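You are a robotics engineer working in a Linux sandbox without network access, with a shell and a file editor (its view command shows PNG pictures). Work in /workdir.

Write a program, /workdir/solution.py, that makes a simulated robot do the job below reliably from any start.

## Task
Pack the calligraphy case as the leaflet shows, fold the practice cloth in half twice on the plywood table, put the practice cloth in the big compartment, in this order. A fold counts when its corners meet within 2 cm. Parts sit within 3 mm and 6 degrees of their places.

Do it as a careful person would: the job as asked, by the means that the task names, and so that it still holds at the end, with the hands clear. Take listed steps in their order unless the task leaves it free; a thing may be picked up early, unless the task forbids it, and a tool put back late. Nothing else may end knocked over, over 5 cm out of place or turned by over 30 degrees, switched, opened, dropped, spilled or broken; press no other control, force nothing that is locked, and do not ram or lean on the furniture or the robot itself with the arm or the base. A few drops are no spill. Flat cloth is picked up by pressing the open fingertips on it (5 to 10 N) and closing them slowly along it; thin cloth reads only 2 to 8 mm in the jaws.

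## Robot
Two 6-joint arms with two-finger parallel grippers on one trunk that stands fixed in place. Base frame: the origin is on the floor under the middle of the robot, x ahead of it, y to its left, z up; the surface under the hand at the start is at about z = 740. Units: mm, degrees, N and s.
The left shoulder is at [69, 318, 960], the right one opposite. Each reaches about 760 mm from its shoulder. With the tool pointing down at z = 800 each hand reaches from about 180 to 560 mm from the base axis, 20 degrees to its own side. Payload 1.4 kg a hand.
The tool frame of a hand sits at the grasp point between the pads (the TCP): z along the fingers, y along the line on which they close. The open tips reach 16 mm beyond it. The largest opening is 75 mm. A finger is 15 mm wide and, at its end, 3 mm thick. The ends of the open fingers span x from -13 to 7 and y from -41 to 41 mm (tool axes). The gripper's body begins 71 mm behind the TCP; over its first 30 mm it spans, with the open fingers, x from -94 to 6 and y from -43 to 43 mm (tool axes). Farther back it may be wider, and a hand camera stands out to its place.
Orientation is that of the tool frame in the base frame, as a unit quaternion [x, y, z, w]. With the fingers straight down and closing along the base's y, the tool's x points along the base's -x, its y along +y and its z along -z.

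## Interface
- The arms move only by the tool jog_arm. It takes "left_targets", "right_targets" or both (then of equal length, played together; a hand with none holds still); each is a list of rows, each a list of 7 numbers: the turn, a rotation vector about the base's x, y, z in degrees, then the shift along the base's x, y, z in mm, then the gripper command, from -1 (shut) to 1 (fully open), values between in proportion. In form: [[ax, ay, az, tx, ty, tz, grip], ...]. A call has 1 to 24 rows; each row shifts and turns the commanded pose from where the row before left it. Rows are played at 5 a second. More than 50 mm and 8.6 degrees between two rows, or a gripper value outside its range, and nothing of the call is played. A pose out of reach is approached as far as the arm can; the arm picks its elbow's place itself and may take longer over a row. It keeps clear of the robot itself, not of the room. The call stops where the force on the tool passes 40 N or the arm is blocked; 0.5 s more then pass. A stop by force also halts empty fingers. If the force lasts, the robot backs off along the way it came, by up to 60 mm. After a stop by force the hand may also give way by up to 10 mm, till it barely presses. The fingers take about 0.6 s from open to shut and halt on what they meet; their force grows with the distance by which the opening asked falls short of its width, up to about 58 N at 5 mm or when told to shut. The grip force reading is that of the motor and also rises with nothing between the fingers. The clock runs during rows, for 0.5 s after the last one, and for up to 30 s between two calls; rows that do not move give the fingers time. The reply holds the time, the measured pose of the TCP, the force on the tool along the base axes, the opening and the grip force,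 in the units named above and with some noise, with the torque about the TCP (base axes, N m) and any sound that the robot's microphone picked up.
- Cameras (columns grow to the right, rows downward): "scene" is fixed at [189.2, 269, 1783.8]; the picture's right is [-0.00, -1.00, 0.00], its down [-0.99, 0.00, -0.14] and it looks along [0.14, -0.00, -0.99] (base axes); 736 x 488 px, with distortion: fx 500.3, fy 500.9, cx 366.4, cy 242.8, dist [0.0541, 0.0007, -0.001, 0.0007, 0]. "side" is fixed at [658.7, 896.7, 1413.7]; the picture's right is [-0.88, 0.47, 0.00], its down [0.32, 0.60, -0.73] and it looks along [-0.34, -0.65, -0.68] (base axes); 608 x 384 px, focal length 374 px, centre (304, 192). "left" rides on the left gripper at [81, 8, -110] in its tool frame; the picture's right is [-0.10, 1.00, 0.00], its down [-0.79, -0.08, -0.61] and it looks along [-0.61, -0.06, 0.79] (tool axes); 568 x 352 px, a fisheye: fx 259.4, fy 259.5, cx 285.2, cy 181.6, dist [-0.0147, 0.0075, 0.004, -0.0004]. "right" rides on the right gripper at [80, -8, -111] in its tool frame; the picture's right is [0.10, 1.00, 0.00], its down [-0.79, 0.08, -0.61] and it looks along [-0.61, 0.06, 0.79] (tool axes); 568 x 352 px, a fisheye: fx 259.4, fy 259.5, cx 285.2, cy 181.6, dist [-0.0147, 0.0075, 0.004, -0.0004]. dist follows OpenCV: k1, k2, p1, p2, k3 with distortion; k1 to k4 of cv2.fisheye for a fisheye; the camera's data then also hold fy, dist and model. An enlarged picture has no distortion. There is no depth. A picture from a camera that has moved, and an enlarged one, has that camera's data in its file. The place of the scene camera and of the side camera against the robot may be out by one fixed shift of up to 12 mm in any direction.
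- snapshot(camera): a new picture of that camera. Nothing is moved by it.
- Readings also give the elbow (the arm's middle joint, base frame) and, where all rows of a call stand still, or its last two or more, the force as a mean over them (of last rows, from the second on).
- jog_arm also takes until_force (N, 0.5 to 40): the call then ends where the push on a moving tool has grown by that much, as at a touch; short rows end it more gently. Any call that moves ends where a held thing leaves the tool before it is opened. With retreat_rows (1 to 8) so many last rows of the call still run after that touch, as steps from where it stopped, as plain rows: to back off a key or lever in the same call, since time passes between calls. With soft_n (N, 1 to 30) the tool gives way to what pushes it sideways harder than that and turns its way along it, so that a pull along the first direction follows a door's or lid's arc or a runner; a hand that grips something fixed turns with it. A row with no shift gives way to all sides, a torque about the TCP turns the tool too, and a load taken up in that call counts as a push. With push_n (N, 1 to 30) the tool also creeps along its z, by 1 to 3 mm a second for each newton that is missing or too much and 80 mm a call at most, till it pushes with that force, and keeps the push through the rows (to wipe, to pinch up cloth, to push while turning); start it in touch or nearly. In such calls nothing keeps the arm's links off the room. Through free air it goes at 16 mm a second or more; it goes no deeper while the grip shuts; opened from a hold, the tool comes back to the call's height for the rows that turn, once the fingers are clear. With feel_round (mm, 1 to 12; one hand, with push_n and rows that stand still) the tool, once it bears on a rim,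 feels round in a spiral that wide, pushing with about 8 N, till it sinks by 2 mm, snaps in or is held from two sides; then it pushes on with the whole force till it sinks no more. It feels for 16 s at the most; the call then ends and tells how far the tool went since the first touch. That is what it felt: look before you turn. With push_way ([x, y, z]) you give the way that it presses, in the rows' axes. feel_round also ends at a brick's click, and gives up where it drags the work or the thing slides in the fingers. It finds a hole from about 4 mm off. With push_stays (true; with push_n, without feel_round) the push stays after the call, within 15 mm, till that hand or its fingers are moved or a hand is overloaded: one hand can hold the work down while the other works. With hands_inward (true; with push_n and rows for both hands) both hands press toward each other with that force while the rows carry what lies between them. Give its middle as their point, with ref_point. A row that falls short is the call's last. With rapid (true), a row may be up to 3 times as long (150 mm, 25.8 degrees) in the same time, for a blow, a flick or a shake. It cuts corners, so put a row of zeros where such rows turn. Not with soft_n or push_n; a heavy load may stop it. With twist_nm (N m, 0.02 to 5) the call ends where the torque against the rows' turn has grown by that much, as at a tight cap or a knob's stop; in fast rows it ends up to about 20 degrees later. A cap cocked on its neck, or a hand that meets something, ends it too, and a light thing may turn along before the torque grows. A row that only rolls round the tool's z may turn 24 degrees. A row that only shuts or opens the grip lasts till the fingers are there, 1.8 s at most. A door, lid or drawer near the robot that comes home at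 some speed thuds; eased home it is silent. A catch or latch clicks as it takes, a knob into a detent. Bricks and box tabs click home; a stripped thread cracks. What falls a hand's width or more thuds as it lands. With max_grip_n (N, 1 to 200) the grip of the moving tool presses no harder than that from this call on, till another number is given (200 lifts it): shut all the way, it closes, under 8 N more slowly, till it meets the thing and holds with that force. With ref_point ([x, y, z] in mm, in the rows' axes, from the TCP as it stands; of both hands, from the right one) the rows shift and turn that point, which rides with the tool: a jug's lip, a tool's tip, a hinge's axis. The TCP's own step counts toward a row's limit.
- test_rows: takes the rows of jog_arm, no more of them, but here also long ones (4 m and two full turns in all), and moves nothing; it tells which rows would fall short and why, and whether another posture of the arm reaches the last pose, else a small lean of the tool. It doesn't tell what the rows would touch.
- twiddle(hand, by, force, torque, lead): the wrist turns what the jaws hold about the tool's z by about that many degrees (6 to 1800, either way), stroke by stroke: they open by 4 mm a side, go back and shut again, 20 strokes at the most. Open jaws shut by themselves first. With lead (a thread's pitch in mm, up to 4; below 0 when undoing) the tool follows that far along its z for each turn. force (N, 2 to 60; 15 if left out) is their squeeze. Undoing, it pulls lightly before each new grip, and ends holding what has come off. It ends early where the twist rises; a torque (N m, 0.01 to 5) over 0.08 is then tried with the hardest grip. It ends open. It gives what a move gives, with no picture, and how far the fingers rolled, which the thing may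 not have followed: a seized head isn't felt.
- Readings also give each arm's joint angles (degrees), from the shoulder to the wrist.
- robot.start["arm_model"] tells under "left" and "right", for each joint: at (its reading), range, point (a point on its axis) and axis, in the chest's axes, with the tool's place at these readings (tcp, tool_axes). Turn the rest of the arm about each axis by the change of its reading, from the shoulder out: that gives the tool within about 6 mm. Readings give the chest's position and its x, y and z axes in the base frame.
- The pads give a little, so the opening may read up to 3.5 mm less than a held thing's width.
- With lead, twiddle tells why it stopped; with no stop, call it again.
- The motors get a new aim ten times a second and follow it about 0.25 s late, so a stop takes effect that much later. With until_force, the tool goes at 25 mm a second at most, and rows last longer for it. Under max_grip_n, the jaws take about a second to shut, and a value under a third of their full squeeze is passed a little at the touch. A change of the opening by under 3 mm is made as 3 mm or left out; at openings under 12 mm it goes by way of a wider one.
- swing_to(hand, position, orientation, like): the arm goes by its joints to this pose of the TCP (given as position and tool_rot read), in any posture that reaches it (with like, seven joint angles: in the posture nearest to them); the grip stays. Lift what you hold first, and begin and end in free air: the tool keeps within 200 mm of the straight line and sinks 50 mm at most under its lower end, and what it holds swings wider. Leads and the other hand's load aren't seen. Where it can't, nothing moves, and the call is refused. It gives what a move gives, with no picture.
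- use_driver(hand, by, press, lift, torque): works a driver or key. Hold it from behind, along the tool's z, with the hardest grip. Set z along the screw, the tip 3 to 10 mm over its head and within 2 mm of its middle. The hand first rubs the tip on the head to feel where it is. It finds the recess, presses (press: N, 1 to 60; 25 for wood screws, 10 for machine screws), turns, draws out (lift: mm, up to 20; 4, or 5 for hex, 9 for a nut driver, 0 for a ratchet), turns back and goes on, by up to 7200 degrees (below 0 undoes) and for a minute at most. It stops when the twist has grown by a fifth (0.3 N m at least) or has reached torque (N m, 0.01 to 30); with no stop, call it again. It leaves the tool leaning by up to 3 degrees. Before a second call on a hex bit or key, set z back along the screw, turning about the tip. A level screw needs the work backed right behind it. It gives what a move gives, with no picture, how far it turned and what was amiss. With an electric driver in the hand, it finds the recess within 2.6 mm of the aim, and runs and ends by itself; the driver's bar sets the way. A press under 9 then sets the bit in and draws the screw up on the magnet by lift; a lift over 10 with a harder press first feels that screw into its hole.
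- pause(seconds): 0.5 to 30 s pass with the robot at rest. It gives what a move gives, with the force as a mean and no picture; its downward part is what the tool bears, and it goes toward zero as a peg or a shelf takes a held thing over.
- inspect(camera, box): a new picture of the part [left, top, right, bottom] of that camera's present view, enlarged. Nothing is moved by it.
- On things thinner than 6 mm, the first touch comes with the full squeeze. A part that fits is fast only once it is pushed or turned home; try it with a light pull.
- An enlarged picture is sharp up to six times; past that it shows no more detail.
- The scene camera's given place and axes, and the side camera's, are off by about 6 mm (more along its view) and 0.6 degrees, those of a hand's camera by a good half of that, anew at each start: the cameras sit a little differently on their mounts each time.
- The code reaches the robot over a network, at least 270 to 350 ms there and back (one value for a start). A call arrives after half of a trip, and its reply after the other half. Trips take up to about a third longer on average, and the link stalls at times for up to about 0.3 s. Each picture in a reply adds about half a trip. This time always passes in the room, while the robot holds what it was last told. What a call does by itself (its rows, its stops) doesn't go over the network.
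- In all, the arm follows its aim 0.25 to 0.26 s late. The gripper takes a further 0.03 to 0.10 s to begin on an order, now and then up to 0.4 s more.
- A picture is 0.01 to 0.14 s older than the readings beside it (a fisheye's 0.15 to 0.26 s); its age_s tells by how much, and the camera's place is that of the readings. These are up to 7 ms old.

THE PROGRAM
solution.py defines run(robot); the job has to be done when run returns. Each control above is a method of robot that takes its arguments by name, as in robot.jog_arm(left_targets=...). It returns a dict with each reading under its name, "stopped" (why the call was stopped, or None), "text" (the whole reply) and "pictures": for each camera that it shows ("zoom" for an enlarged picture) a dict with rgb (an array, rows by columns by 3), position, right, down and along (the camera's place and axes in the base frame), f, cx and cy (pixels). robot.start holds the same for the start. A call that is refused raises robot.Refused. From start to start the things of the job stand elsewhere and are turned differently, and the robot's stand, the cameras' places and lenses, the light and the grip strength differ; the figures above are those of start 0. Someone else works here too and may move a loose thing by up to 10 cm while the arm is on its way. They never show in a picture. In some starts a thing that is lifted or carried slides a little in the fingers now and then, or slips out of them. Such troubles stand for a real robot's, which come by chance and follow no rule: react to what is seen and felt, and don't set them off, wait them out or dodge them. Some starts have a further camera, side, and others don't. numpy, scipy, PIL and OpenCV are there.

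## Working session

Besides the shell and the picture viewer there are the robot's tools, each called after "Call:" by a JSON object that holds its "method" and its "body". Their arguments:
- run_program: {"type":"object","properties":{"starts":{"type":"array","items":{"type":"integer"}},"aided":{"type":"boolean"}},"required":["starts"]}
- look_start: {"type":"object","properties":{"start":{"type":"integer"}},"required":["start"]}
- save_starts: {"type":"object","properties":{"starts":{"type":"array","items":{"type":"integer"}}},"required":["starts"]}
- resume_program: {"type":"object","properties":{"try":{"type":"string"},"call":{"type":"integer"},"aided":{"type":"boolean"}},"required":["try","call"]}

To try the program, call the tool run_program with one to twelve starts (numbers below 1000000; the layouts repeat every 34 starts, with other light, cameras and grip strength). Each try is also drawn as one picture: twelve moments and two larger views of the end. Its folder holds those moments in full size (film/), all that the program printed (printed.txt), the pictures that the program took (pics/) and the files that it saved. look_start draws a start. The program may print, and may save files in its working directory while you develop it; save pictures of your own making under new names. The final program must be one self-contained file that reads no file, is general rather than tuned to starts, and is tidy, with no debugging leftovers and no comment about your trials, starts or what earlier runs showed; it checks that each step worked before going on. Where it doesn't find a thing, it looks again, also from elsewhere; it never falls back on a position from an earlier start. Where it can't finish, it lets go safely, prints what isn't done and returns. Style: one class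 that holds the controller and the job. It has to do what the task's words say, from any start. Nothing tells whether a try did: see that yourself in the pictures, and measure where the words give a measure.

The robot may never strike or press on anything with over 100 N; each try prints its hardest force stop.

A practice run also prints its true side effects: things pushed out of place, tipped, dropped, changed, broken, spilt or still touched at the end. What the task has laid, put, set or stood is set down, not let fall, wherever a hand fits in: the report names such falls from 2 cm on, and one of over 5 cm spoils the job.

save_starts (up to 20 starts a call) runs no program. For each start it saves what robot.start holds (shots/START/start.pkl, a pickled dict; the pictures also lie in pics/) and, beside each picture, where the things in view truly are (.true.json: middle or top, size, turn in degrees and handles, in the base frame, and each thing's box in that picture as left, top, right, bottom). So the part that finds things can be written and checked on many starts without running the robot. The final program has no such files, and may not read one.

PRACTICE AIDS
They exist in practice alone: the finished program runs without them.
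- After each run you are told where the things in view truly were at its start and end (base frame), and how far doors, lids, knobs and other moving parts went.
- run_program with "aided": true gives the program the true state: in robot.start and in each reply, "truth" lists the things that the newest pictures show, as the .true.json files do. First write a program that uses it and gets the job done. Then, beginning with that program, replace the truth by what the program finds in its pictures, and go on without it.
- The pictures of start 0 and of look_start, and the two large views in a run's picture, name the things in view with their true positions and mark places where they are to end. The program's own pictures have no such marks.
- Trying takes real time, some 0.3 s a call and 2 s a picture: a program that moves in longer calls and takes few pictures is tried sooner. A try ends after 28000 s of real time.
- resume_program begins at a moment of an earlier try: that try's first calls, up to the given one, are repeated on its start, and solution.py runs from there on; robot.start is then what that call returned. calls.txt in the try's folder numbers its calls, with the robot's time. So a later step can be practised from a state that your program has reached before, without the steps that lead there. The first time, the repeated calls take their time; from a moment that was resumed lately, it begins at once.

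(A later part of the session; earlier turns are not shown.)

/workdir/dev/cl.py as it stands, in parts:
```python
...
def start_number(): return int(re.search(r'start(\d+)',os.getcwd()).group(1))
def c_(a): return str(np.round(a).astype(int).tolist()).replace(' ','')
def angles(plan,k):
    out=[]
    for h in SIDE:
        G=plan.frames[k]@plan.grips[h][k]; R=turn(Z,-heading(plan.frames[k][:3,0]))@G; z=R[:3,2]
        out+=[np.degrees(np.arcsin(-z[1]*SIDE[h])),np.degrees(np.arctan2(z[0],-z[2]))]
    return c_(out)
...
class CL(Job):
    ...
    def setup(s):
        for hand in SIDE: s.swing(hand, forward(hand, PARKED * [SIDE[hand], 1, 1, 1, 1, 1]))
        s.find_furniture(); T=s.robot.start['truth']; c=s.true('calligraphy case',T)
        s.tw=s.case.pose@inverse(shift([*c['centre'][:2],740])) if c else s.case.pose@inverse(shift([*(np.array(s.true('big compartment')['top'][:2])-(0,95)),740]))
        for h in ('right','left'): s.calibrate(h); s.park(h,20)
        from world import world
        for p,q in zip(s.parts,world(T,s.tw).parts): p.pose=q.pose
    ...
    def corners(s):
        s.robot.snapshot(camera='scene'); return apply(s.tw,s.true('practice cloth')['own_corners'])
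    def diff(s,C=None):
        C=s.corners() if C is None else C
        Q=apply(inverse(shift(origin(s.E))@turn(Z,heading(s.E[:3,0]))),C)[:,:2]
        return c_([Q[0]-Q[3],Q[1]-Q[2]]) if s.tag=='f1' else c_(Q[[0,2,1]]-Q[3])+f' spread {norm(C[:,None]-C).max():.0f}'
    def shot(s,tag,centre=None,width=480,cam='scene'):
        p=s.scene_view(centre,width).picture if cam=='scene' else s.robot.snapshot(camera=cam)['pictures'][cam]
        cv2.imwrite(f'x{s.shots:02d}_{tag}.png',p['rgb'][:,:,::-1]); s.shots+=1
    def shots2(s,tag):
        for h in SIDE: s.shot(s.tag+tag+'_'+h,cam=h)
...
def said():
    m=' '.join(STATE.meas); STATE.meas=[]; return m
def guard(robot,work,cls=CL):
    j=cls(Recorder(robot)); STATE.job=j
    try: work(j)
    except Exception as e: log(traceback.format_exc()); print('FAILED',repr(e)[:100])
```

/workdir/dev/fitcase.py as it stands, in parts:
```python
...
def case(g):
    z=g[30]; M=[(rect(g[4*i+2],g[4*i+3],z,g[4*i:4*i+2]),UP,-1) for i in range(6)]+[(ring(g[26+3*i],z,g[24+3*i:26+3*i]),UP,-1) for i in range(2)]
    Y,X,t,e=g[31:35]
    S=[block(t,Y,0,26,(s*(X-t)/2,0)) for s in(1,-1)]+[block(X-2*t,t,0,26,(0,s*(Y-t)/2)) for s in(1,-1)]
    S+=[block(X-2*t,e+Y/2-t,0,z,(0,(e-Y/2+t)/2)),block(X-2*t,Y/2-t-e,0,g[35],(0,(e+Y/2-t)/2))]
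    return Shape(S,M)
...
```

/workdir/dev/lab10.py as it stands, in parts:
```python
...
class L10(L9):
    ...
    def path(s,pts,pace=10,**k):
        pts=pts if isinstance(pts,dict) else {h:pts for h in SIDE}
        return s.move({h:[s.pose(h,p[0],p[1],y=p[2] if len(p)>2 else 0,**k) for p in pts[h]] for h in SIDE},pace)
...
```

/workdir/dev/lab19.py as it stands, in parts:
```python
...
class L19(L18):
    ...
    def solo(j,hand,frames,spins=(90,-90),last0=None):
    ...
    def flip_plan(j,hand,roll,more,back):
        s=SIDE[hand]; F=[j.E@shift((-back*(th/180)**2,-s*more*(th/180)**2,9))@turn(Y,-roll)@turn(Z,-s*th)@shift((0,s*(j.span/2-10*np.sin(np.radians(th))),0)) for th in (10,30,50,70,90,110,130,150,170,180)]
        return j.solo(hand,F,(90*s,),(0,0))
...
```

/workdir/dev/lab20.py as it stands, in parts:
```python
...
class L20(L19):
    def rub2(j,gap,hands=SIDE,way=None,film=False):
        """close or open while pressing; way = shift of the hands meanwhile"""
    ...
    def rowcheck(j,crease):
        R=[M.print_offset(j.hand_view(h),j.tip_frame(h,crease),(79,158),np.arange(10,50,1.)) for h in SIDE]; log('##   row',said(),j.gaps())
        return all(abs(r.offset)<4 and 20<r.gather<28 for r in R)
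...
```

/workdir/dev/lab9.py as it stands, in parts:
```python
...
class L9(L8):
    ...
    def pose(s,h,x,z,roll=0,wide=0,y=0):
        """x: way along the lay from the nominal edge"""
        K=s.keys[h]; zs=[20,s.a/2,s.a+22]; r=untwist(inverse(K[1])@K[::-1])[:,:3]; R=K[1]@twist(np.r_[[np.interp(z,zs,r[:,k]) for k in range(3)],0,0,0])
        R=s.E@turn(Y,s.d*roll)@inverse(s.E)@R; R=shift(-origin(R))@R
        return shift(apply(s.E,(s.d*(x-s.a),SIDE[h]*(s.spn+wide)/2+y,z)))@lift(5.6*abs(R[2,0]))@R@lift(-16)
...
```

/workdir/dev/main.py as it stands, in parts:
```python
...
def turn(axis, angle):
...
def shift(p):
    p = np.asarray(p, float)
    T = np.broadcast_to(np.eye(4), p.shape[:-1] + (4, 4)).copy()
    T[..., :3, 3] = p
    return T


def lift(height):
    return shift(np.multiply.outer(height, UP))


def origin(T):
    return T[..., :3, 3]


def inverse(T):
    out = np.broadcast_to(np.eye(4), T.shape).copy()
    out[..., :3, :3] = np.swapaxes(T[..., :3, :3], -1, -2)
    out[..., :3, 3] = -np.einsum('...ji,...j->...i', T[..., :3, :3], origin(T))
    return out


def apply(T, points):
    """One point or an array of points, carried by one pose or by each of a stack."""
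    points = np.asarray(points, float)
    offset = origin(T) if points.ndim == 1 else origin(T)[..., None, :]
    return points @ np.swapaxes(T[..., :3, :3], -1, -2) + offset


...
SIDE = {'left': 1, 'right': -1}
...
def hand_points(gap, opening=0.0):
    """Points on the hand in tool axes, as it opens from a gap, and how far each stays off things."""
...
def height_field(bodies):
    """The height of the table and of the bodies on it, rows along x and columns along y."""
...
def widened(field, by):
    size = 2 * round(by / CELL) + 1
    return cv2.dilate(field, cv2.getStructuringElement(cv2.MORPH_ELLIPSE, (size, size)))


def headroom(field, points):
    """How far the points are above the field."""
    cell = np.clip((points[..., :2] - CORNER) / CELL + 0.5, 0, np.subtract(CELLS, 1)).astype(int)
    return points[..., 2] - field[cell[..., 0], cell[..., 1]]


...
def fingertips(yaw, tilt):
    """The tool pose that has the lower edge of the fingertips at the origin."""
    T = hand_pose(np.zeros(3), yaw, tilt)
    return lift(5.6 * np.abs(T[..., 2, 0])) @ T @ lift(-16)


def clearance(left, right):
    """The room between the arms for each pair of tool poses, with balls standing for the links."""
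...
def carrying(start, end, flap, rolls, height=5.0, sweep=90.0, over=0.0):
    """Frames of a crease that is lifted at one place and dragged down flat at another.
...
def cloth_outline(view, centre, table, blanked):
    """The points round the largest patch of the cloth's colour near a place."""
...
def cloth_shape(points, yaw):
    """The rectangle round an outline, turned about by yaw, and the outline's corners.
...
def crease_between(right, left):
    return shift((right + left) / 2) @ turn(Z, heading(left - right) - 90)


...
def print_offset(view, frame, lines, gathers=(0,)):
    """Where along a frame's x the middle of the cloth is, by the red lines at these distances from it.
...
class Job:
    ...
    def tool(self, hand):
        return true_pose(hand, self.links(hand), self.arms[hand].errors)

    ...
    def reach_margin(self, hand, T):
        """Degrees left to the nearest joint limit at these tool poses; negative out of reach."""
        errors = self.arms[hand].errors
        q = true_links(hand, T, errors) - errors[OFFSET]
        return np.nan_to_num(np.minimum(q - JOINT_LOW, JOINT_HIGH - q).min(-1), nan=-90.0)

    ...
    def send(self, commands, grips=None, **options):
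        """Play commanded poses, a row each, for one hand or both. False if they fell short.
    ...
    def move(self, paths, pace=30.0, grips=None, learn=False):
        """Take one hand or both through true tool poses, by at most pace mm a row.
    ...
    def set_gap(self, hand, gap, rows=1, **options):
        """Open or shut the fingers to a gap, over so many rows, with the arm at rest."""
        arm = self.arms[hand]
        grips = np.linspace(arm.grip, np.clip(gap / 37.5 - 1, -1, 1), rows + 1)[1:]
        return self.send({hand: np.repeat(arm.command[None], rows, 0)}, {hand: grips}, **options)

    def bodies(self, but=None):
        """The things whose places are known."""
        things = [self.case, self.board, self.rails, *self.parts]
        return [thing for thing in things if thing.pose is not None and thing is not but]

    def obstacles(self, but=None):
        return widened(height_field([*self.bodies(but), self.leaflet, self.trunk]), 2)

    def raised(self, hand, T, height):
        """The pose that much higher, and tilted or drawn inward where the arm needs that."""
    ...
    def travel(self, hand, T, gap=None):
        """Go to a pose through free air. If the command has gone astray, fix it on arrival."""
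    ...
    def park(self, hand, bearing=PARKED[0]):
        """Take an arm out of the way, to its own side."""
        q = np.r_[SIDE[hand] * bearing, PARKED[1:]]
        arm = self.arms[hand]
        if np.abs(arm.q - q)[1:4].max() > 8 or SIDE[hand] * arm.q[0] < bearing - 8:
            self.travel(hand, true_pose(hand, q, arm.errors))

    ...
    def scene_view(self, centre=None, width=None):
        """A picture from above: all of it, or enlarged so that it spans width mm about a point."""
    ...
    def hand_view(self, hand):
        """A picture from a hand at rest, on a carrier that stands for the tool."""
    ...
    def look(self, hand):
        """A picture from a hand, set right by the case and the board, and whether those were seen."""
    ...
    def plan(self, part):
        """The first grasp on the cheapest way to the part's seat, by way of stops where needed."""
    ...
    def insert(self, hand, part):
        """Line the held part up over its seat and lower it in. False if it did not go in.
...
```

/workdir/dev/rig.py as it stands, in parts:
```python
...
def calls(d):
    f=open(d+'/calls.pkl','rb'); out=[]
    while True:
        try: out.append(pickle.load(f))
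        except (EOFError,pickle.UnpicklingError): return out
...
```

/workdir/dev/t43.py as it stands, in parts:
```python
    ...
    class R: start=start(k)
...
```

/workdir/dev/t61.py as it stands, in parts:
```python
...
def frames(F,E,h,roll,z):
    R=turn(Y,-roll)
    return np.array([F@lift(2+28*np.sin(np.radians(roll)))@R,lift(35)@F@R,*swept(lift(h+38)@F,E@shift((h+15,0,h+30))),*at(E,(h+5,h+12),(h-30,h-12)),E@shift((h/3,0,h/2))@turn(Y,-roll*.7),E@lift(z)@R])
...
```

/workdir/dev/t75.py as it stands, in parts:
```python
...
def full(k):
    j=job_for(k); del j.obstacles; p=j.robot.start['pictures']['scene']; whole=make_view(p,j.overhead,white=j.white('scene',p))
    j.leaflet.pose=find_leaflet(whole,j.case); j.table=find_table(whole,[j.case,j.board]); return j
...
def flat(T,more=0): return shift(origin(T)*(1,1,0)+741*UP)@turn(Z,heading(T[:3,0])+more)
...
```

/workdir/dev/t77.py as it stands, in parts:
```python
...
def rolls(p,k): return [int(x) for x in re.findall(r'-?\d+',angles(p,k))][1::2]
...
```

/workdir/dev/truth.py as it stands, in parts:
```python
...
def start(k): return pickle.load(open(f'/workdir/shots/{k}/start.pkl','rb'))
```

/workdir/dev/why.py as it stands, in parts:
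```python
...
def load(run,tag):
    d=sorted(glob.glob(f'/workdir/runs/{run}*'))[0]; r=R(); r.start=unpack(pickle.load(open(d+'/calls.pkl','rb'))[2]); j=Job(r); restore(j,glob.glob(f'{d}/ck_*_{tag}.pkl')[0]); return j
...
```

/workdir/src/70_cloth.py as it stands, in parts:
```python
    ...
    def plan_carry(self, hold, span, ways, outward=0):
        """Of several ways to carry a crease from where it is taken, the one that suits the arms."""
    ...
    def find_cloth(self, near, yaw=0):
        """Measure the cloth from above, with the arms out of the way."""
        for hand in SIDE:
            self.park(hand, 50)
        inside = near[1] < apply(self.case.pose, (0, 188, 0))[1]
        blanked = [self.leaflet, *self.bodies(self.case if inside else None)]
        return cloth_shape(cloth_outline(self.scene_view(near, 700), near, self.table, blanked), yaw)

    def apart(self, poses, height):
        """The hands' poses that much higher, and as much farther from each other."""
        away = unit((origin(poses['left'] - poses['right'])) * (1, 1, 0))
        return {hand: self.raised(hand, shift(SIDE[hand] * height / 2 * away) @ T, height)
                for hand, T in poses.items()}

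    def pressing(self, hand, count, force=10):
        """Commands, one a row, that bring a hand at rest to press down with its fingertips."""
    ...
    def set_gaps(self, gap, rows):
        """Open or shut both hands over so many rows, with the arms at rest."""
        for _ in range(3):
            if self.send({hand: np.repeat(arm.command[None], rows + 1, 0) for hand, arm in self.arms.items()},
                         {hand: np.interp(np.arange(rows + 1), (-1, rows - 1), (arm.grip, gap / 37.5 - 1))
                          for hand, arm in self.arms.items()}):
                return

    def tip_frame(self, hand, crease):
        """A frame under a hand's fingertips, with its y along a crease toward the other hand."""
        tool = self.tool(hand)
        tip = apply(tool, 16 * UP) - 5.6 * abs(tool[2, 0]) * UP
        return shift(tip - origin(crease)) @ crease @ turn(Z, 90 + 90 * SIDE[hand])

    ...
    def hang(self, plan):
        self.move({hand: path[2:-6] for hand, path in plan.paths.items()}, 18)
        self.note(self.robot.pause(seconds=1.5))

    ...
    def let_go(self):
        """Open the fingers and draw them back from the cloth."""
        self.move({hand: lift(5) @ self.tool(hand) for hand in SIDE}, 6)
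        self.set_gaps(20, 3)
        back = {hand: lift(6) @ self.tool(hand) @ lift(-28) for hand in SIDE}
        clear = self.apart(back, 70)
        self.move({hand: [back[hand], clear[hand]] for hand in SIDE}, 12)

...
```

View /workdir/view/a.png

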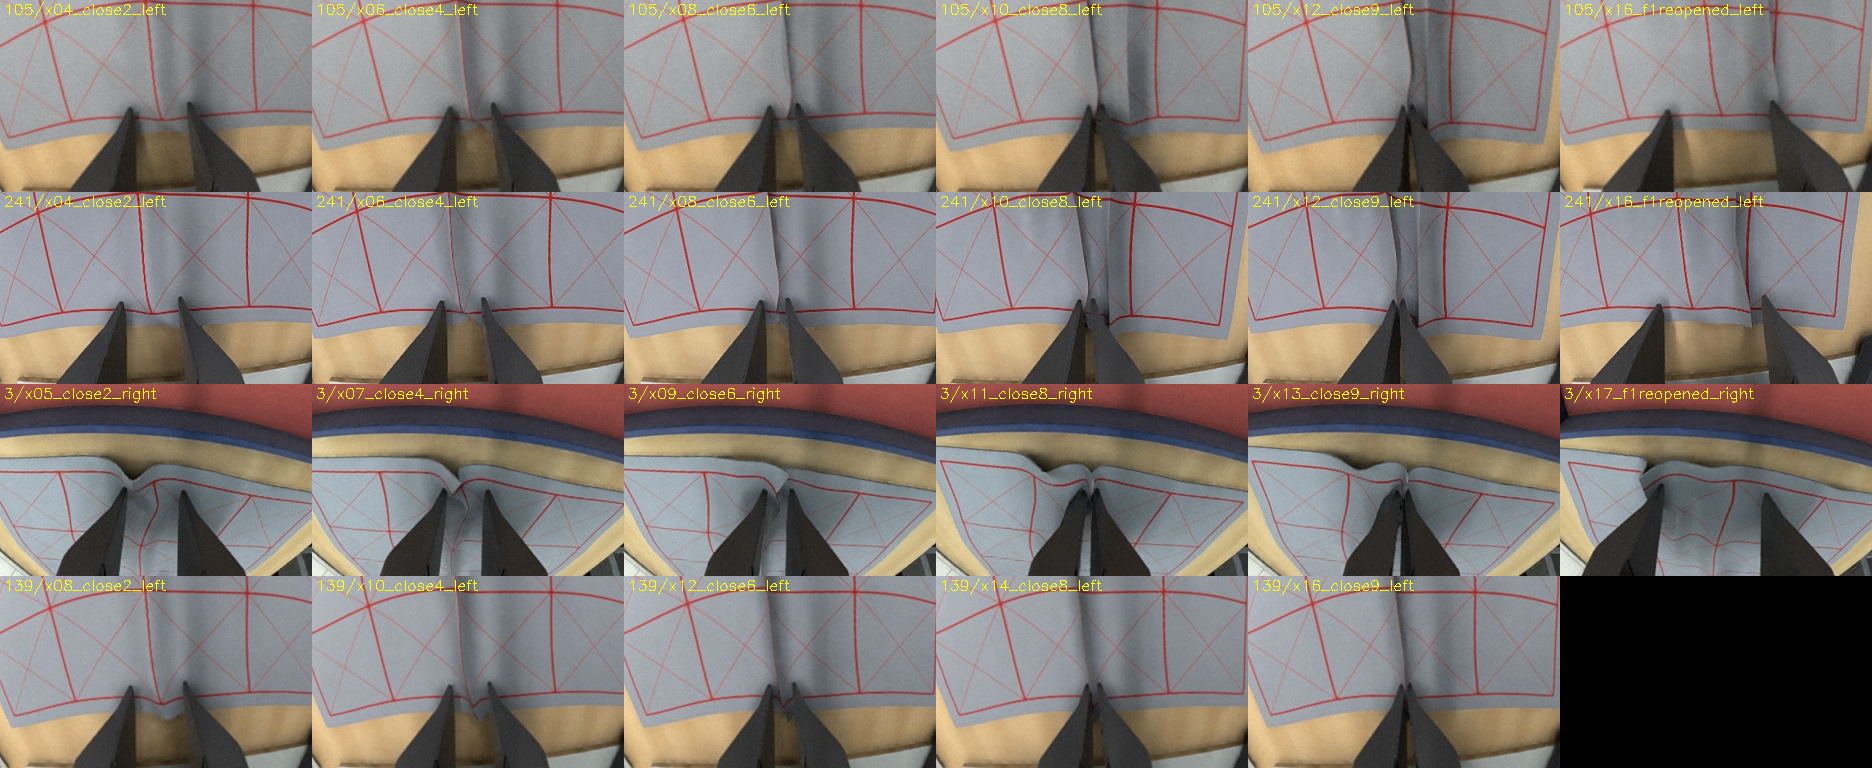

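```bash
cd /workdir; cat dev/trace_.py | head -60; python - <<'EOF'
import pickle,numpy as np
for k in (105,241,3,139):
    C=pickle.load(open(f'runs/042_start{k}/calls.pkl','rb'))
    print(k,type(C),len(C)); 
    if k==105: print(type(C[40]), [type(x) for x in C[40]] if isinstance(C[40],(tuple,list)) else C[40].keys())
EOF
```

```text
"""dev only: logging of the part handling"""
from rig import *
import rig
def tru(name):
    t=STATE.truth if isinstance(STATE.truth,list) else STATE.truth.get('things',[]) if STATE.truth else []
    key={'beige brush':'beige writing brush','brown brush':'brown writing brush','paperweight':'brass paperweight','paste pot':'seal paste pot','ink stone':'ink stone','pot cover':'paste pot cover','stone cover':'ink stone cover','seal':'stone seal','ink bottle':'black ink bottle'}.get(name)
    return [(x['centre'],x['yaw'],x['tilt']) for x in t if x['name']==key]
def pose(T): return 'None' if T is None else f'{origin(T).round(1)} yaw {heading(T[:3,0]):.1f} lean {angle_between(T[:3,2],UP):.1f}'
def save(view,bodies,tag,others=(),scale=2):
    os.makedirs('ov',exist_ok=True); cv2.imwrite(f'ov/{STATE.n:04d}_{tag}.jpg',draw(view,[b for b in bodies if b.pose is not None],scale,others),[cv2.IMWRITE_JPEG_QUALITY,88])
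def rec(r,part,view,spot,reach,field,others,expected=None):
    log('recognise',part.name,f'merit {r.merit:.2f}',[(round(float(f.edges),2),round(float(f.colour),2)) for f in r.fits[:5]],pose(r.pose),'moved',None if expected is None else (origin(r.pose)-origin(expected)).round(1),'true',tru(part.name))
    if expected is not None: save(view,[part],'rec',others)
after(M,'recognise',rec)
def planned(r,s,part): 
    T=part.pose@r.entry.pose; log('PLAN',part.name,r.hand,'grasp',origin(r.grasp.pose).round(1),'cost',r.grasp.cost,'' if r.entry is r.grasp else 'ASKEW %s'%untwist(inverse(r.grasp.pose)@r.entry.pose).round(),'tool',origin(T).round(),'tilt',round(angle_between(T[:3,2],-UP)),'q',true_links(r.hand,T,s.arms[r.hand].errors).round())
after(Job,'plan',planned)
after(Job,'destination',lambda r,s,part,plan:log('dest',pose(inverse(s.case.pose)@r[0]),r[1]))
after(Job,'pick',lambda r,s,part,plan:log('PICK',part.name,r,'gap',s.arms[plan.hand].gap))
def pre_hold(s,hand,view,resting=False): return s.arms[hand].hold,time.process_time()
def held(r,p,s,hand,view,resting=False):
    arm=s.arms[hand]; part=arm.held; d=untwist(arm.hold@inverse(p[0])); d[3:]=origin(arm.hold)-origin(p[0])
    txt=''
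    if hand=='right' and not resting:
        f=s.misfit(part,part.pose); txt=f'beside {f.beside:.2f} above {f.above:.1f} off {untwist(inverse(f.seat)@part.pose)}'
    log('hold',hand,r,LAST.fit.count,LAST.fit.share,'change',d,txt,'cpu',round(time.process_time()-p[1],2),'true',tru(part.name),'est',pose(part.pose)); save(view,[part,s.case,s.board],'hold',s.bodies(part))
after(Job,'measure_hold',held,pre_hold)
after(Job,'insert',lambda r,s,hand,part:log('INSERT',part.name,r))
def packed(r,s,part):
    f=s.misfit(part,part.pose); log('PACKED',part.name,f'beside {f.beside:.2f} above {f.above:.2f}')
after(Job,'pack',packed)
after(Job,'set_gap',lambda r,s,hand,gap,*a,**k:log('gap',hand,gap,'->',s.arms[hand].gap))
after(Job,'survey',lambda r,s:log('SURVEY',[(p.name,None if p.pose is None else origin(p.pose).round().tolist()) for p in s.parts if not p.packed]))
def guarded(robot,fn):
    robot=Recorder(robot); job=STATE.job=Job(robot)
    try: fn(job)
    except Exception as e:
        log(traceback.format_exc()); print('FAILED',repr(e)[:200],'at call',STATE.n)
after(Job,'aim',lambda r,s,hand,part,seat:log('aim mm',(r[0]*r[1])[[1,3,4,5]]))
def checkpoint(job,tag):
    d={k:v for k,v in vars(job).items() if k!='robot'}; pickle.dump((d,job.robot.start),open(f'ck_{STATE.n}_{tag}.pkl','wb'))
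def restore(job,f):
    d,start=pickle.load(open(f,'rb')); new=make_parts()
    for p,o in zip(new,d['parts']): p.pose,p.packed=o.pose,o.packed
    for k,shape in (('case',CASE),('board',BOARD),('rails',RAILS),('leaflet',LEAFLET),('trunk',TRUNK)): d[k].shape=shape
    d['parts']=new; vars(job).update(d); job.robot.start=start
105 <class 'tuple'> 3Traceback (most recent call last):
  File "<stdin>", line 5, in <module>
IndexError: tuple index out of range
```

```bash
cd /workdir; cat dev/rig.py | head -70; python - <<'EOF'
import pickle,numpy as np
C=pickle.load(open(f'runs/042_start105/calls.pkl','rb'))
print([type(x) for x in C],[len(x) for x in C if hasattr(x,'__len__')])
EOF
```

```text
"""dev only: recording proxy, replay, tracing, drawing"""
import os
os.environ['OMP_NUM_THREADS']=os.environ['OPENBLAS_NUM_THREADS']='1'
import sys,pickle,time,copy,functools,traceback,numpy as np,cv2
sys.path.insert(0,'/workdir/dev')
import main as M
from main import *
np.set_printoptions(precision=2,suppress=True,linewidth=220)
def pack(r):
    r=dict(r); r['pictures']={k:{**p,'rgb':cv2.imencode('.png',p['rgb'],[cv2.IMWRITE_PNG_COMPRESSION,1])[1]} for k,p in (r.get('pictures') or {}).items()}; return r
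def unpack(r):
    r=dict(r); r['pictures']={k:{**p,'rgb':cv2.imdecode(p['rgb'],1)} for k,p in (r.get('pictures') or {}).items()}; return r
STATE=Record(f=None,n=0,t=0,truth={},depth=0,job=None)
def log(*a):
    print(f'[{STATE.n:3d} {STATE.t:5.0f}]'+' '*STATE.depth,*a,file=STATE.f or sys.stdout,flush=True)
def seen(r):
    STATE.t=r.get('time_s',STATE.t)
    if r.get('truth'): STATE.truth=r['truth']
class Recorder:
    def __init__(s,robot):
        s.robot=robot; s.start=robot.start; s.Refused=robot.Refused; s.f=open('calls.pkl','wb'); pickle.dump(('start',{},pack(s.start)),s.f); STATE.f=open('log.txt','w'); seen(s.start)
    def __getattr__(s,name):
        def call(**kw):
            try: r=getattr(s.robot,name)(**kw)
            except s.Refused as e:
                log('REFUSED',name,e); pickle.dump((name,kw,str(e)),s.f); s.f.flush(); raise
            STATE.n+=1; seen(r); pickle.dump((name,kw,pack(r)),s.f); s.f.flush()
            if r.get('stopped') or 'out of reach' in r.get('text',''): log('STOP',name,r['text'][:300].replace('\n',' | '))
            return r
        return call
def calls(d):
    f=open(d+'/calls.pkl','rb'); out=[]
    while True:
        try: out.append(pickle.load(f))
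        except (EOFError,pickle.UnpicklingError): return out
class Done(BaseException): pass
class Replay:
    class Refused(Exception): pass
    def __init__(s,d,until=None): s.c=calls(d); s.start=unpack(s.c[0][2]); s.k=0; s.until=until; STATE.n=0; seen(s.start)
    def __getattr__(s,name):
        def call(**kw):
            s.k+=1
            if s.k>=len(s.c) or s.c[s.k][0]!=name or (s.until and STATE.n>=s.until): raise Done(s.k,name)
            r=s.c[s.k][2]
            if isinstance(r,str): raise s.Refused(r)
            STATE.n+=1; seen(r); return unpack(r)
        return call
def after(owner,name,fn,before=None):
    old=getattr(owner,name); static=isinstance(getattr(owner,'__dict__',{}).get(name),staticmethod)
    @functools.wraps(old)
    def new(*a,**k):
        pre=before(*a,**k) if before else None
        r=old(*a,**k)
        try: fn(r,*a,**k) if not before else fn(r,pre,*a,**k)
        except Exception: log('trace error',traceback.format_exc())
        return r
    setattr(owner,name,staticmethod(new) if static else new)
def draw(view,bodies,scale=1,others=(),colour=(0,255,0)):
    im=cv2.resize(view.picture['rgb'][:,:,::-1],None,fx=scale,fy=scale,interpolation=cv2.INTER_CUBIC)
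    for b in bodies:
        for u in outline(view,b,3/scale,[*bodies,*others]).uv: cv2.circle(im,tuple(int(round(x*16)) for x in (u+.5)*scale-.5),8,colour,-1,cv2.LINE_AA,4)
    return im
LAST=Record(fit=None,n=0)
def keep(r,*a,**k): LAST.fit=r; LAST.n+=1
after(M,'align',keep)
def pre(s,hand,view,*a,**k): LAST.n=0; return view.carrier.pose,time.process_time(),np.sqrt(np.diag(s.tool_doubt(hand)[1]))
after(Job,'localise',lambda r,p,s,hand,view,*a,**k:log('localise',hand,r,'tries',LAST.n,LAST.fit.count,LAST.fit.share,'corr',untwist(inverse(p[0])@view.carrier.pose),'sd',p[2],'cpu',round(time.process_time()-p[1],2)),pre)
after(Job,'find_mount',lambda r,s,hand,*a:log('mount',hand,r,origin(s.arms[hand].mount),untwist(inverse(s.arms[hand].given_mount)@s.arms[hand].mount)))
after(Job,'find_furniture',lambda r,s:log('case',untwist(s.case.pose),'board',untwist(s.board.pose),LAST.fit.share,'cam',untwist(inverse(camera_pose(s.robot.start['pictures']['scene']))@s.overhead.pose)))
def moved(r,s,paths,*a,**k):
[<class 'str'>, <class 'dict'>, <class 'dict'>] [5, 0, 24]
```

```bash
cd /workdir; cat > dev/t85.py <<'EOF'
from rig import *
for k in sys.argv[2:]:
    C=calls(f'/workdir/runs/{sys.argv[1]}_start{k}'); print('==',k); on=False; n=0
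    for i,(name,kw,r) in enumerate(C):
        if name=='jog_arm' and 'left_targets' in kw and 'right_targets' in kw:
            g=[37.5*(np.array(kw[h+'_targets'])[:,6]+1) for h in SIDE]
            if g[0][-1]<45: on=True
            if on:
                n+=1; print(i,round(r['time_s'],1),g[0].round(1),'->',r['left_finger_gap'],r['right_finger_gap'],'pos',r['left_position'],r['right_position'],'F',r['left_contact_force'][2],r['right_contact_force'][2],(r['stopped'] or '')[:40])
                if g[0][-1]<.1 and not r['stopped']: break
EOF
cd dev; python t85.py 042 105 241 3 139 37 71
```

```text
== 105
58 86.9 [44.4 38.9] -> 38.1 38.5 pos [411.1, 284.8, 756.5] [406.0, 58.9, 759.1] F 9.5 8.2 
61 89.8 [33.3 27.8] -> 26.9 26.9 pos [411.0, 284.9, 756.6] [406.1, 58.7, 759.1] F 9.4 7.4 
64 92.5 [22.2 16.7] -> 16.4 16.1 pos [410.9, 284.7, 756.7] [406.0, 58.6, 759.1] F 8.5 8.2 
67 95.6 [11.1  5.6] -> 5.6 5.6 pos [410.6, 283.7, 757.9] [405.8, 59.0, 760.5] F 1.8 2.2 stopped in row 2 (right hand): the held 
70 98.4 [5.6 5.6 5.6 5.6] -> 5.6 5.2 pos [410.3, 285.1, 756.7] [406.0, 58.5, 759.3] F 7.3 7.6 
71 99.6 [0.] -> 2.1 2.1 pos [408.3, 283.6, 756.8] [405.9, 58.9, 759.3] F 7.8 7.5 
== 241
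62 91.1 [44.4 38.9] -> 38.5 38.5 pos [413.6, 287.5, 756.5] [407.0, 59.7, 759.3] F 8.0 8.7 
65 99.1 [33.3 27.8] -> 25.9 27.8 pos [413.2, 287.0, 756.5] [406.6, 59.7, 759.3] F 7.3 7.7 
68 101.9 [22.2 16.7] -> 15.5 16.3 pos [412.9, 286.9, 756.5] [406.6, 59.6, 759.3] F 8.7 8.5 
71 105.0 [11.1  5.6] -> 5.9 5.5 pos [411.2, 285.1, 757.7] [408.0, 61.9, 760.7] F 1.4 1.8 stopped in row 2 (left hand): the held t
74 107.8 [5.9 5.9 5.9 5.9] -> 5.9 5.5 pos [410.6, 286.5, 756.6] [407.6, 61.0, 759.2] F 8.5 8.4 
75 114.1 [5.6 0. ] -> 2.2 2.2 pos [410.7, 285.2, 756.5] [407.8, 61.1, 759.1] F 8.3 6.8 
== 3
61 86.1 [44.5 39. ] -> 37.6 37.7 pos [413.7, 281.9, 755.8] [408.3, 56.6, 757.8] F 13.7 12.8 
64 88.7 [33.4 27.8] -> 26.3 26.5 pos [413.8, 281.8, 755.8] [408.0, 56.7, 757.8] F 13.6 12.1 
67 91.2 [22.3 16.7] -> 16.0 15.2 pos [413.8, 282.0, 755.8] [408.0, 56.3, 757.8] F 13.0 13.2 
70 94.1 [11.1  5.6] -> 4.9 6.1 pos [413.8, 280.9, 757.5] [408.6, 57.8, 760.3] F 2.9 2.4 stopped in row 2 (left hand): the held t
73 96.8 [4.9 4.9 4.9 4.9] -> 4.9 5.5 pos [413.4, 282.0, 755.8] [408.6, 57.0, 758.0] F 13.3 12.7 
74 98.0 [0.] -> 2.2 2.2 pos [413.1, 282.0, 755.7] [408.4, 56.9, 758.0] F 13.7 12.3 
== 139
74 106.0 [44.6 39. ] -> 37.6 37.6 pos [412.2, 281.3, 755.9] [405.7, 55.8, 757.8] F 13.0 13.2 
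77 108.5 [33.5 27.9] -> 26.2 26.2 pos [412.1, 281.2, 755.9] [406.0, 55.6, 757.8] F 12.1 13.9 
80 111.0 [22.3 16.7] -> 15.2 14.8 pos [412.1, 281.4, 755.9] [406.1, 55.4, 757.8] F 12.8 13.0 
83 113.9 [11.2  5.6] -> 5.7 5.3 pos [412.2, 280.6, 757.7] [406.9, 56.3, 760.2] F 2.5 1.9 stopped in row 2 (right hand): the held 
86 116.6 [5.7 5.7 5.7 5.7] -> 5.3 5.3 pos [411.4, 281.7, 756.0] [406.3, 55.0, 757.8] F 12.4 12.3 
87 117.7 [0.] -> 2.3 2.3 pos [411.2, 281.7, 756.0] [406.2, 55.2, 757.7] F 12.6 11.1 
== 37
53 85.1 [44.4 38.8] -> 38.2 39.1 pos [410.9, 282.8, 756.5] [410.5, 59.2, 759.0] F 9.0 7.8 
56 88.1 [33.3 27.7] -> 26.8 27.4 pos [411.2, 282.6, 756.5] [410.4, 59.1, 759.0] F 9.3 7.7 
59 95.7 [22.2 16.6] -> 16.1 16.5 pos [411.1, 282.3, 756.5] [410.2, 59.1, 758.9] F 8.8 7.5 
62 99.1 [11.1  5.5] -> 5.4 5.5 pos [411.7, 282.3, 756.5] [409.5, 58.9, 759.0] F 9.3 7.9 
65 101.2 [0.] -> 2.2 2.1 pos [411.6, 282.2, 756.5] [409.8, 58.7, 759.0] F 9.3 8.8 
== 71
50 79.4 [44.4 38.8] -> 38.6 38.3 pos [410.1, 285.9, 756.0] [408.0, 60.1, 757.8] F 14.1 12.1 
53 82.3 [33.3 27.7] -> 27.0 28.1 pos [410.1, 286.3, 756.0] [407.6, 59.9, 757.7] F 13.2 12.6 
56 85.2 [22.2 16.6] -> 16.2 16.5 pos [410.2, 286.2, 755.9] [408.7, 59.3, 758.0] F 13.4 13.1 
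59 87.9 [11.1  5.5] -> 5.8 4.6 pos [410.0, 286.3, 756.0] [406.8, 59.8, 757.8] F 14.6 13.8 
62 90.2 [0.] -> 2.3 2.0 pos [410.0, 286.3, 756.0] [406.7, 59.8, 757.8] F 13.6 14.2 
```

```bash
cd /workdir
cat dev/t75.py; grep -n "def hand_points" -A22 src/*.py | cut -d- -f3- ; cat > dev/t86.py <<'EOF'
from lab20 import *
from t75 import full
for k in (3,9,7,16):
  j=full(k); cx,cy=origin(j.case.pose)[:2]; field=np.maximum(j.obstacles(),widened(height_field([j.trunk]),12))
  for name,F,roll,gap in (('grasp',shift((345,cy+296,740)),8,50),('lay',j.case.pose@shift((-62,95,12)),40,20)):
    for span in (96,):
      for sl in (90,-90):
        for sr in (90,-90):
          lean=np.arange(-10,61,2.5); P={}; ok={}
          for h,s in (('left',sl),('right',sr)):
            T=F@shift((0,SIDE[h]*span/2,0))@turn(Y,-roll)@fingertips(s,-SIDE[h]*np.sign(s)*lean); pts,ko=hand_points(0,gap+6)
            room=(headroom(field,apply(T,pts))-ko)[:,pts[:,2]<-12].min(1); ok[h]=(j.reach_margin(h,T)>2.5)&(room>0); P[h]=T
          C=clearance(P['left'],P['right']); good=(C>5)&ok['left'][:,None]&ok['right']
          out=[f"{lean[r]:.0f}:{lean[good[:,r]].min():.0f}-{lean[good[:,r]].max():.0f}" for r in range(4,len(lean)-6,2) if good[:,r].any()]
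          print(k,name,sl,sr,' '.join(out))
EOF
cd dev; python t86.py
```

```text
from cl import *
from t43 import job_for
import sys
def full(k):
    j=job_for(k); del j.obstacles; p=j.robot.start['pictures']['scene']; whole=make_view(p,j.overhead,white=j.white('scene',p))
    j.leaflet.pose=find_leaflet(whole,j.case); j.table=find_table(whole,[j.case,j.board]); return j
def fake(frame,l,w): return cloth_shape(np.float32(apply(frame,[(x,y,0) for x in(-18,l-18) for y in(-w/2,w/2)])[:,:2]),heading(frame[:3,0]))
def flat(T,more=0): return shift(origin(T)*(1,1,0)+741*UP)@turn(Z,heading(T[:3,0])+more)
if __name__=='__main__':
  seen=set()
  for k in range(34):
    j=job_for(k); cx,cy=origin(j.case.pose)[:2].round()
    if (cx,cy) in seen: continue
    seen.add((cx,cy))
    if len(seen)%2!=int(sys.argv[1]): continue
    j=full(k); t=time.process_time(); print(k,int(cx),int(cy),end=' ')
    try:
        p=j.plan_first_fold(cloth_shape(np.float32(j.C[:,:2]),0),int(sys.argv[2])); print(about(p))
        p=j.plan_second_fold(fake(flat(p.frames[-1],180),171,274)); print('    ',about(p))
        p=j.plan_stowing(fake(flat(p.frames[-1]),137,171)); print('    ',about(p),round(time.process_time()-t),flush=True)
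    except Exception as e: print('ERR',repr(e))
src/30_things.py:47:def hand_points(gap, opening=0.0):
    """Points on the hand in tool axes, as it opens from a gap, and how far each stays off things."""
    points = []
    for z in (16, 10, 2, -9, -21, -33, -45, -58):
        x0, x1, y0, y1 = (np.interp(-z, -np.array(FINGER)[:, 0], c) for c in np.array(FINGER).T[1:])
        points += [(x, side * (gap / 2 + y), z) for side in (1, -1)
                   for y in np.linspace(y0 + 1, y1 + opening / 2, 2 + (opening > 14))
                   for x in np.linspace(x0, x1, 2 + int((x1 - x0) / 16))]
    for axes in ((np.linspace(-94, 10, 5), np.linspace(-62, 62, 6), (-64, -120)),
                 ((69, 93), (-20, 0, 20), (-96, -122)), ((-80, -10), (-40, 40), (-190,))):
        points += list(zip(*grid(*axes)))
    points = np.array(points, float)
    return points, np.interp(-points[:, 2], (-16, 60), (0.3, 7))


def grasps(tips, width, spins=(0, 180), angles=np.arange(-30, 53, 7.5), frame=np.eye(4), cost=0.0):
    """Tool poses in a part's axes that close on it with the fingertips at one of the given points.

    The tool is spun about the frame's z from closing along its y, then tilted about the line on
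    which it closes. From above, the tips' lower corner is at the point. With a wider range of
    angles the tips go a little beyond it.
    """
    tip, spin, angle = grid(np.arange(len(tips)), spins, angles)
3 grasp 90 90 30:32-32 35:28-32 40:25-32 45:20-32
3 grasp 90 -90 
3 grasp -90 90 15:48-48 20:42-48 25:38-48 30:32-48 35:28-48 40:22-48 45:18-48
3 grasp -90 -90 
3 lay 90 90 
3 lay 90 -90 
3 lay -90 90 
3 lay -90 -90 
9 grasp 90 90 
9 grasp 90 -90 
9 grasp -90 90 15:48-48 20:42-48 25:38-48 30:32-48 35:28-48 40:22-48 45:18-48
9 grasp -90 -90 
9 lay 90 90 
9 lay 90 -90 
9 lay -90 90 
9 lay -90 -90 
7 grasp 90 90 30:32-32 35:28-32 40:25-32 45:20-32
7 grasp 90 -90 
7 grasp -90 90 15:48-48 20:42-48 25:38-48 30:32-48 35:28-48 40:22-48 45:18-48
7 grasp -90 -90 
7 lay 90 90 
7 lay 90 -90 
7 lay -90 90 
7 lay -90 -90 
16 grasp 90 90 30:32-32 35:28-32 40:25-32 45:20-32
16 grasp 90 -90 
16 grasp -90 90 15:48-48 20:42-48 25:38-48 30:32-48 35:28-48 40:22-48 45:18-48
16 grasp -90 -90 
16 lay 90 90 
16 lay 90 -90 
16 lay -90 90 
16 lay -90 -90 
```

```bash
cd /workdir; cat > dev/lab21.py <<'EOF'
from lab20 import *
class L21(L20):
    def pinch1(self, plan, gap):
        crease, poses = plan.frames[0], {hand: path[0] for hand, path in plan.paths.items()}
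        for hand, T in self.apart(poses, 80).items():
            self.travel(hand, T, gap); self.look(hand)
        self.move({hand: [self.raised(hand, T, 40), lift(25) @ T, lift(8) @ T] for hand, T in poses.items()},10, learn=True)
        for attempt in range(4):
            self.move(poses, 4)
            self.send({hand: self.pressing(hand, 4) for hand in SIDE})
            steps = {}
            for hand in SIDE:
                view = self.hand_view(hand); frame = self.tip_frame(hand, crease)
                steps[hand] = frame[:3, :2] @ (M.print_offset(view, frame, (0,79)).offset,0)
            off = [np.abs(step @ crease[:3, :2]) / (2, 3) for step in steps.values()]
            if np.max(off) <= 1 or attempt == 3: break
            self.move({hand: lift(10) @ self.tool(hand) for hand in SIDE}, 6)
            poses = {hand: shift(steps[hand]) @ T for hand, T in poses.items()}
            self.move({hand: [lift(14) @ T, lift(8) @ T] for hand, T in poses.items()}, 6)
        said(); self.rub2(self.until); self.shots2('rubbed')
        self.move({hand: lift(self.up) @ self.tool(hand) for hand in SIDE}, 4); self.set_gaps(0,1); self.rowcheck(crease)
        self.move({hand: [lift(2) @ self.tool(hand), lift(25) @ poses[hand]] for hand in SIDE}, 8)
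    until=20; up=1.5
    def first(j,span,xs,gap,ys=364):
        j.tag='f1'; c=j.find_cloth(origin(j.case.pose)+(16,359,0)); hold=crease_between(*c.corners.mean(0)); cx,cy=origin(j.case.pose)[:2]; j.only={'left':90}
        j.plan=plan=j.plan_carry(hold,span,[carrying(hold,shift((xs,cy+ys,741)),176-gap/2,(0,40))]); j.only={}; j.E=flat(plan.frames[-1]); j.span=span
        j.pinch1(plan,gap); j.hang(plan); H=j.corners(); t=c_(apply(j.tool('left'),16*UP)[2]-H[:,2]); j.lay(plan); log('##   hang',t,j.diff(H),'laid',j.diff())
    def flip(j,roll,more,back):
        j.tag='f2'; j.off('right'); j.park('right',30); j.shot('f1done',origin(j.E)+(70,0,0),460)
        Q=j.flip_plan('left',roll,more,back).poses; j.move({'left':Q[:-1]},12); j.move({'left':Q[-1]},5); j.off('left')
        for h in SIDE: j.park(h,50)
        j.shot('flipped',origin(j.E)+(70,-40,0),400); log('##   flipped',j.diff())
    def outline(j,near,yaw=0):
        pts=cloth_outline(j.scene_view(near,600),near,j.table,[j.leaflet,*j.bodies()]); c=cloth_shape(pts,yaw); c.Q=apply(inverse(c.frame),np.c_[pts,0*pts[:,0]+741]); return c
    def deep(j,hand,T,way,gap,tag):
        back=lambda d,u:shift(-d*way+u*UP)@T
        j.travel(hand,j.raised(hand,back(60,0),70),gap); j.look(hand)
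        j.move({hand:[back(40,25),back(32,10),back(28,4)]},10,learn=True); j.move({hand:back(24,0)},4); j.shot(tag+'before',cam=hand)
        j.move({hand:T},14); j.shot(tag+'open',cam=hand); j.set_gap(hand,0,2); j.shot(tag+'shut',cam=hand)
    def unflip(j,more,back):
        """left hand takes the right end of the spine and turns it over to the left"""
        j.let_go()
        for h in SIDE: j.park(h,50)
        log('##   free',j.diff()); j.tag='f2'; j.shot('f1done',origin(j.E)+(70,0,0),460); c=j.outline(origin(j.E)+(70,0,0)); Q=c.Q
        sp=[Q[np.abs(Q[:,1]-y)<10,0].min() for y in (-110,110)]; ed=[f(Q[np.abs(Q[:,0]-sp[0]-30)<10,1]) for f in (np.min,np.max)]; log('##   spine',c_(sp),'ends',c_(ed))
        S=c.frame@crease_between(np.array([sp[0],ed[0],0]),np.array([sp[1],ed[1],0])); r=(ed[1]-ed[0])/2-24; roll=46
        hold=S@shift((14,-r,-.5))@turn(Y,-roll)@shift((16,0,0)); x=origin(inverse(S)@hold)[0]
        F=[S@shift((x-5-back*(th/180)**2,more*(th/180)**2,9))@turn(Y,-roll)@turn(Z,th)@shift((0,-(r-10*np.sin(np.radians(th))),0)) for th in (10,30,50,70,90,110,130,150,170,180)]
        p=j.solo('left',[hold,*F],(-90,)); log('##   angles',c_(p.angles[0]),c_(p.angles[-1])); j.deep('left',p.poses[0],S[:3,0],32,'u')
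        j.move({'left':[lift(2)@j.tool('left'),p.poses[1]]},8); g=j.arms['left'].gap; j.move({'left':p.poses[2:-1]},12); j.move({'left':p.poses[-1]},5); j.off('left'); j.park('left',50)
        j.shot('flipped',origin(j.E)+(70,50,0),400); log('##   gap',g,'flipped',j.diff())
    def tow_frames(j,start,end,H,rolls):
        far=origin(inverse(end)@start)[0]; R=lambda a:turn(Y,-a); wall=origin(inverse(end)@j.case.pose@shift((0,188,0)))[0]
        xs=[x for x in np.linspace(min(far-25,wall+70),60,5)]
        return [lift(15)@start@R(rolls[0]),start@shift((-10,0,H*.7))@R((rolls[0]+rolls[1])/2),*[end@shift((x,0,H-4))@R(rolls[1]) for x in xs],end@shift((22,0,36))@R(rolls[1]),end@shift((7,0,18))@R(rolls[2]),end@lift(9)@R(rolls[2])]
    def tow(j,p,tag='s'):
        hand='right'; j.move({hand:[lift(2)@j.tool(hand),p.poses[1]]},8); g=j.arms[hand].gap; j.shot(tag+'up',cam=hand)
        j.move({hand:p.poses[2:4]},8); j.shot(tag+'mid',origin(p.poses[3]),500); a=j.diff(); j.move({hand:p.poses[4:6]},8); j.shot(tag+'mid',origin(p.poses[5]),500); b=j.diff()
        j.move({hand:p.poses[6:]},8); c=j.diff(); j.off(hand); j.park(hand,50); j.shot(tag+'done',apply(j.case.pose,(0,95,0)),340); log('##   gap',g,a,'|',b); log('##   down',c,'free',j.diff())
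    def tow_roll(j,H,side=0):
        c=j.outline(origin(j.E)+(70,70,0)); F=c.frame@turn(Z,90); Q=apply(inverse(F)@c.frame,c.Q); near=[Q[np.abs(Q[:,1]-y)<10,0].min() for y in (-40,40)]
        S=F@crease_between(np.array([near[0],-40,0]),np.array([near[1],40,0]))@shift((0,side,0)); hold=S@shift((10,0,-.5))@turn(Y,-46)@shift((16,0,0)); start=shift((origin(hold)-origin(S))*(1,1,0))@S
        end=j.case.pose@shift((-side,42,5))@turn(Z,90); p=j.solo('right',[hold,*j.tow_frames(start,end,H,(46,46,32))]); log('## roll tow',H,side,'size',c_(c.size),p.spin,c_(p.angles[0]),c_(p.angles[-1]))
        j.deep('right',p.poses[0],S[:3,0],32,'s'); j.tow(p)
    def tow_edge(j,H,inset):
        c=j.outline(origin(j.E)+(70,-70,0)); F=c.frame@turn(Z,90); Q=apply(inverse(F)@c.frame,c.Q); y0=-c.size[0]/2+inset; near=[Q[np.abs(Q[:,1]-y)<10,0].min() for y in (y0-25,y0+25)]
        S=F@shift((min(near),y0,0)); hold=S@shift((-6,0,-1))@turn(Y,-8)@shift((25,0,0)); start=S@shift((46,0,0))
        end=j.case.pose@shift((-y0,60,5))@turn(Z,90); p=j.solo('right',[hold,*j.tow_frames(start,end,H,(8,40,35))]); log('## edge tow',H,inset,'size',c_(c.size),p.spin,c_(p.angles[0]),c_(p.angles[-1]))
        T=p.poses[0]; j.travel('right',j.raised('right',T,80),50); j.look('right'); j.move({'right':[j.raised('right',T,35),lift(18)@T,lift(8)@T]},10,learn=True); j.move({'right':T},4); j.shot('sbefore',cam='right')
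        j.rub2(0,['right'],S[:3,0]*27); j.shot('sshut',cam='right'); j.tow(p)
EOF
cat > solution.py <<'EOF'
import sys; sys.path.insert(0,'/workdir/dev')
from lab21 import *
def work(j):
    j.setup(); n=start_number()//34%8; j.force=10; j.until=(20,24)[n%2]
    if n<5:
        j.first(220,330,50,350); j.unflip(12,8); j.tow_roll(*((45,0),(70,0),(55,-25),(55,0),(90,0))[n])
    else:
        j.first(220,330,50,385); j.flip(46,15,10); j.tow_edge(*((50,50),(50,85),(70,65))[n-5])
def run(robot): guard(robot,work,L21)
EOF
cat > dev/t87.py <<'EOF'
from lab21 import *
from t75 import full
for k in (3,9,7,16):
  j=full(k); j.__class__=L21; cx,cy=origin(j.case.pose)[:2]
  def tryit(name,f):
    try: p=f(); print(k,name,round(p.cost),p.spin,c_(p.angles))
    except Exception as e: print(k,name,repr(e))
  S=shift((315,cy+350,741)); r=113; hold=S@shift((14,-r,-.5))@turn(Y,-46)@shift((16,0,0))
  F=[S@shift((20,0,9))@turn(Y,-46)@turn(Z,th)@shift((0,-r,0)) for th in (10,30,50,70,90,110,130,150,170,180)]
  tryit('unflip',lambda:j.solo('left',[hold,*F],(-90,)))
  S=shift((400,cy+350,741))@turn(Z,90); hold=S@shift((10,0,-.5))@turn(Y,-46)@shift((16,0,0)); end=j.case.pose@shift((0,42,5))@turn(Z,90)
  tryit('roll',lambda:j.solo('right',[hold,*j.tow_frames(S@shift((21,0,0)),end,55,(46,46,32))]))
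  S=shift((440,cy+245,741))@turn(Z,90); hold=S@shift((-6,0,-1))@turn(Y,-8)@shift((25,0,0)); end=j.case.pose@shift((35,60,5))@turn(Z,90)
  tryit('edge',lambda:j.solo('right',[hold,*j.tow_frames(S@shift((46,0,0)),end,55,(8,40,35))]))
EOF
cd dev; python t87.py
```

```text
3 unflip 15 -90 [[30,0],[20,5],[15,0],[10,0],[5,0],[5,0],[5,0],[5,0],[0,-5],[0,-15],[0,-20]]
3 roll 1 -90 [[0,0],[0,0],[0,0],[0,0],[0,0],[0,0],[0,0],[0,0],[0,0],[0,0],[0,0]]
3 edge 2 -90 [[5,0],[10,-5],[5,0],[5,0],[5,0],[5,0],[5,0],[5,0],[5,0],[5,0],[5,0]]
9 unflip 15 -90 [[30,0],[20,5],[15,0],[10,0],[5,0],[5,0],[5,0],[5,0],[5,0],[0,-10],[-10,-20]]
9 roll 1 -90 [[0,0],[0,0],[0,0],[0,0],[0,0],[0,0],[0,0],[0,0],[0,0],[0,0],[0,0]]
9 edge 0 -90 [[0,0],[0,0],[0,0],[0,0],[0,0],[0,0],[0,0],[0,0],[0,0],[0,0],[0,0]]
7 unflip RuntimeError('no solo')
7 roll 2 -90 [[10,0],[10,0],[5,0],[5,0],[5,0],[5,0],[5,0],[5,0],[5,0],[5,0],[5,0]]
7 edge 8 -90 [[30,0],[25,-10],[20,-5],[15,0],[10,0],[5,0],[5,0],[5,0],[5,0],[5,0],[5,0]]
16 unflip 15 -90 [[30,0],[20,5],[15,0],[10,0],[5,0],[5,0],[5,0],[5,0],[0,-5],[0,-15],[0,-20]]
16 roll 1 -90 [[0,0],[0,0],[0,0],[0,0],[0,0],[0,0],[0,0],[0,0],[0,0],[0,0],[0,0]]
16 edge 2 -90 [[5,0],[10,-5],[5,0],[5,-5],[5,0],[5,0],[5,0],[5,0],[5,0],[5,0],[5,0]]
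```

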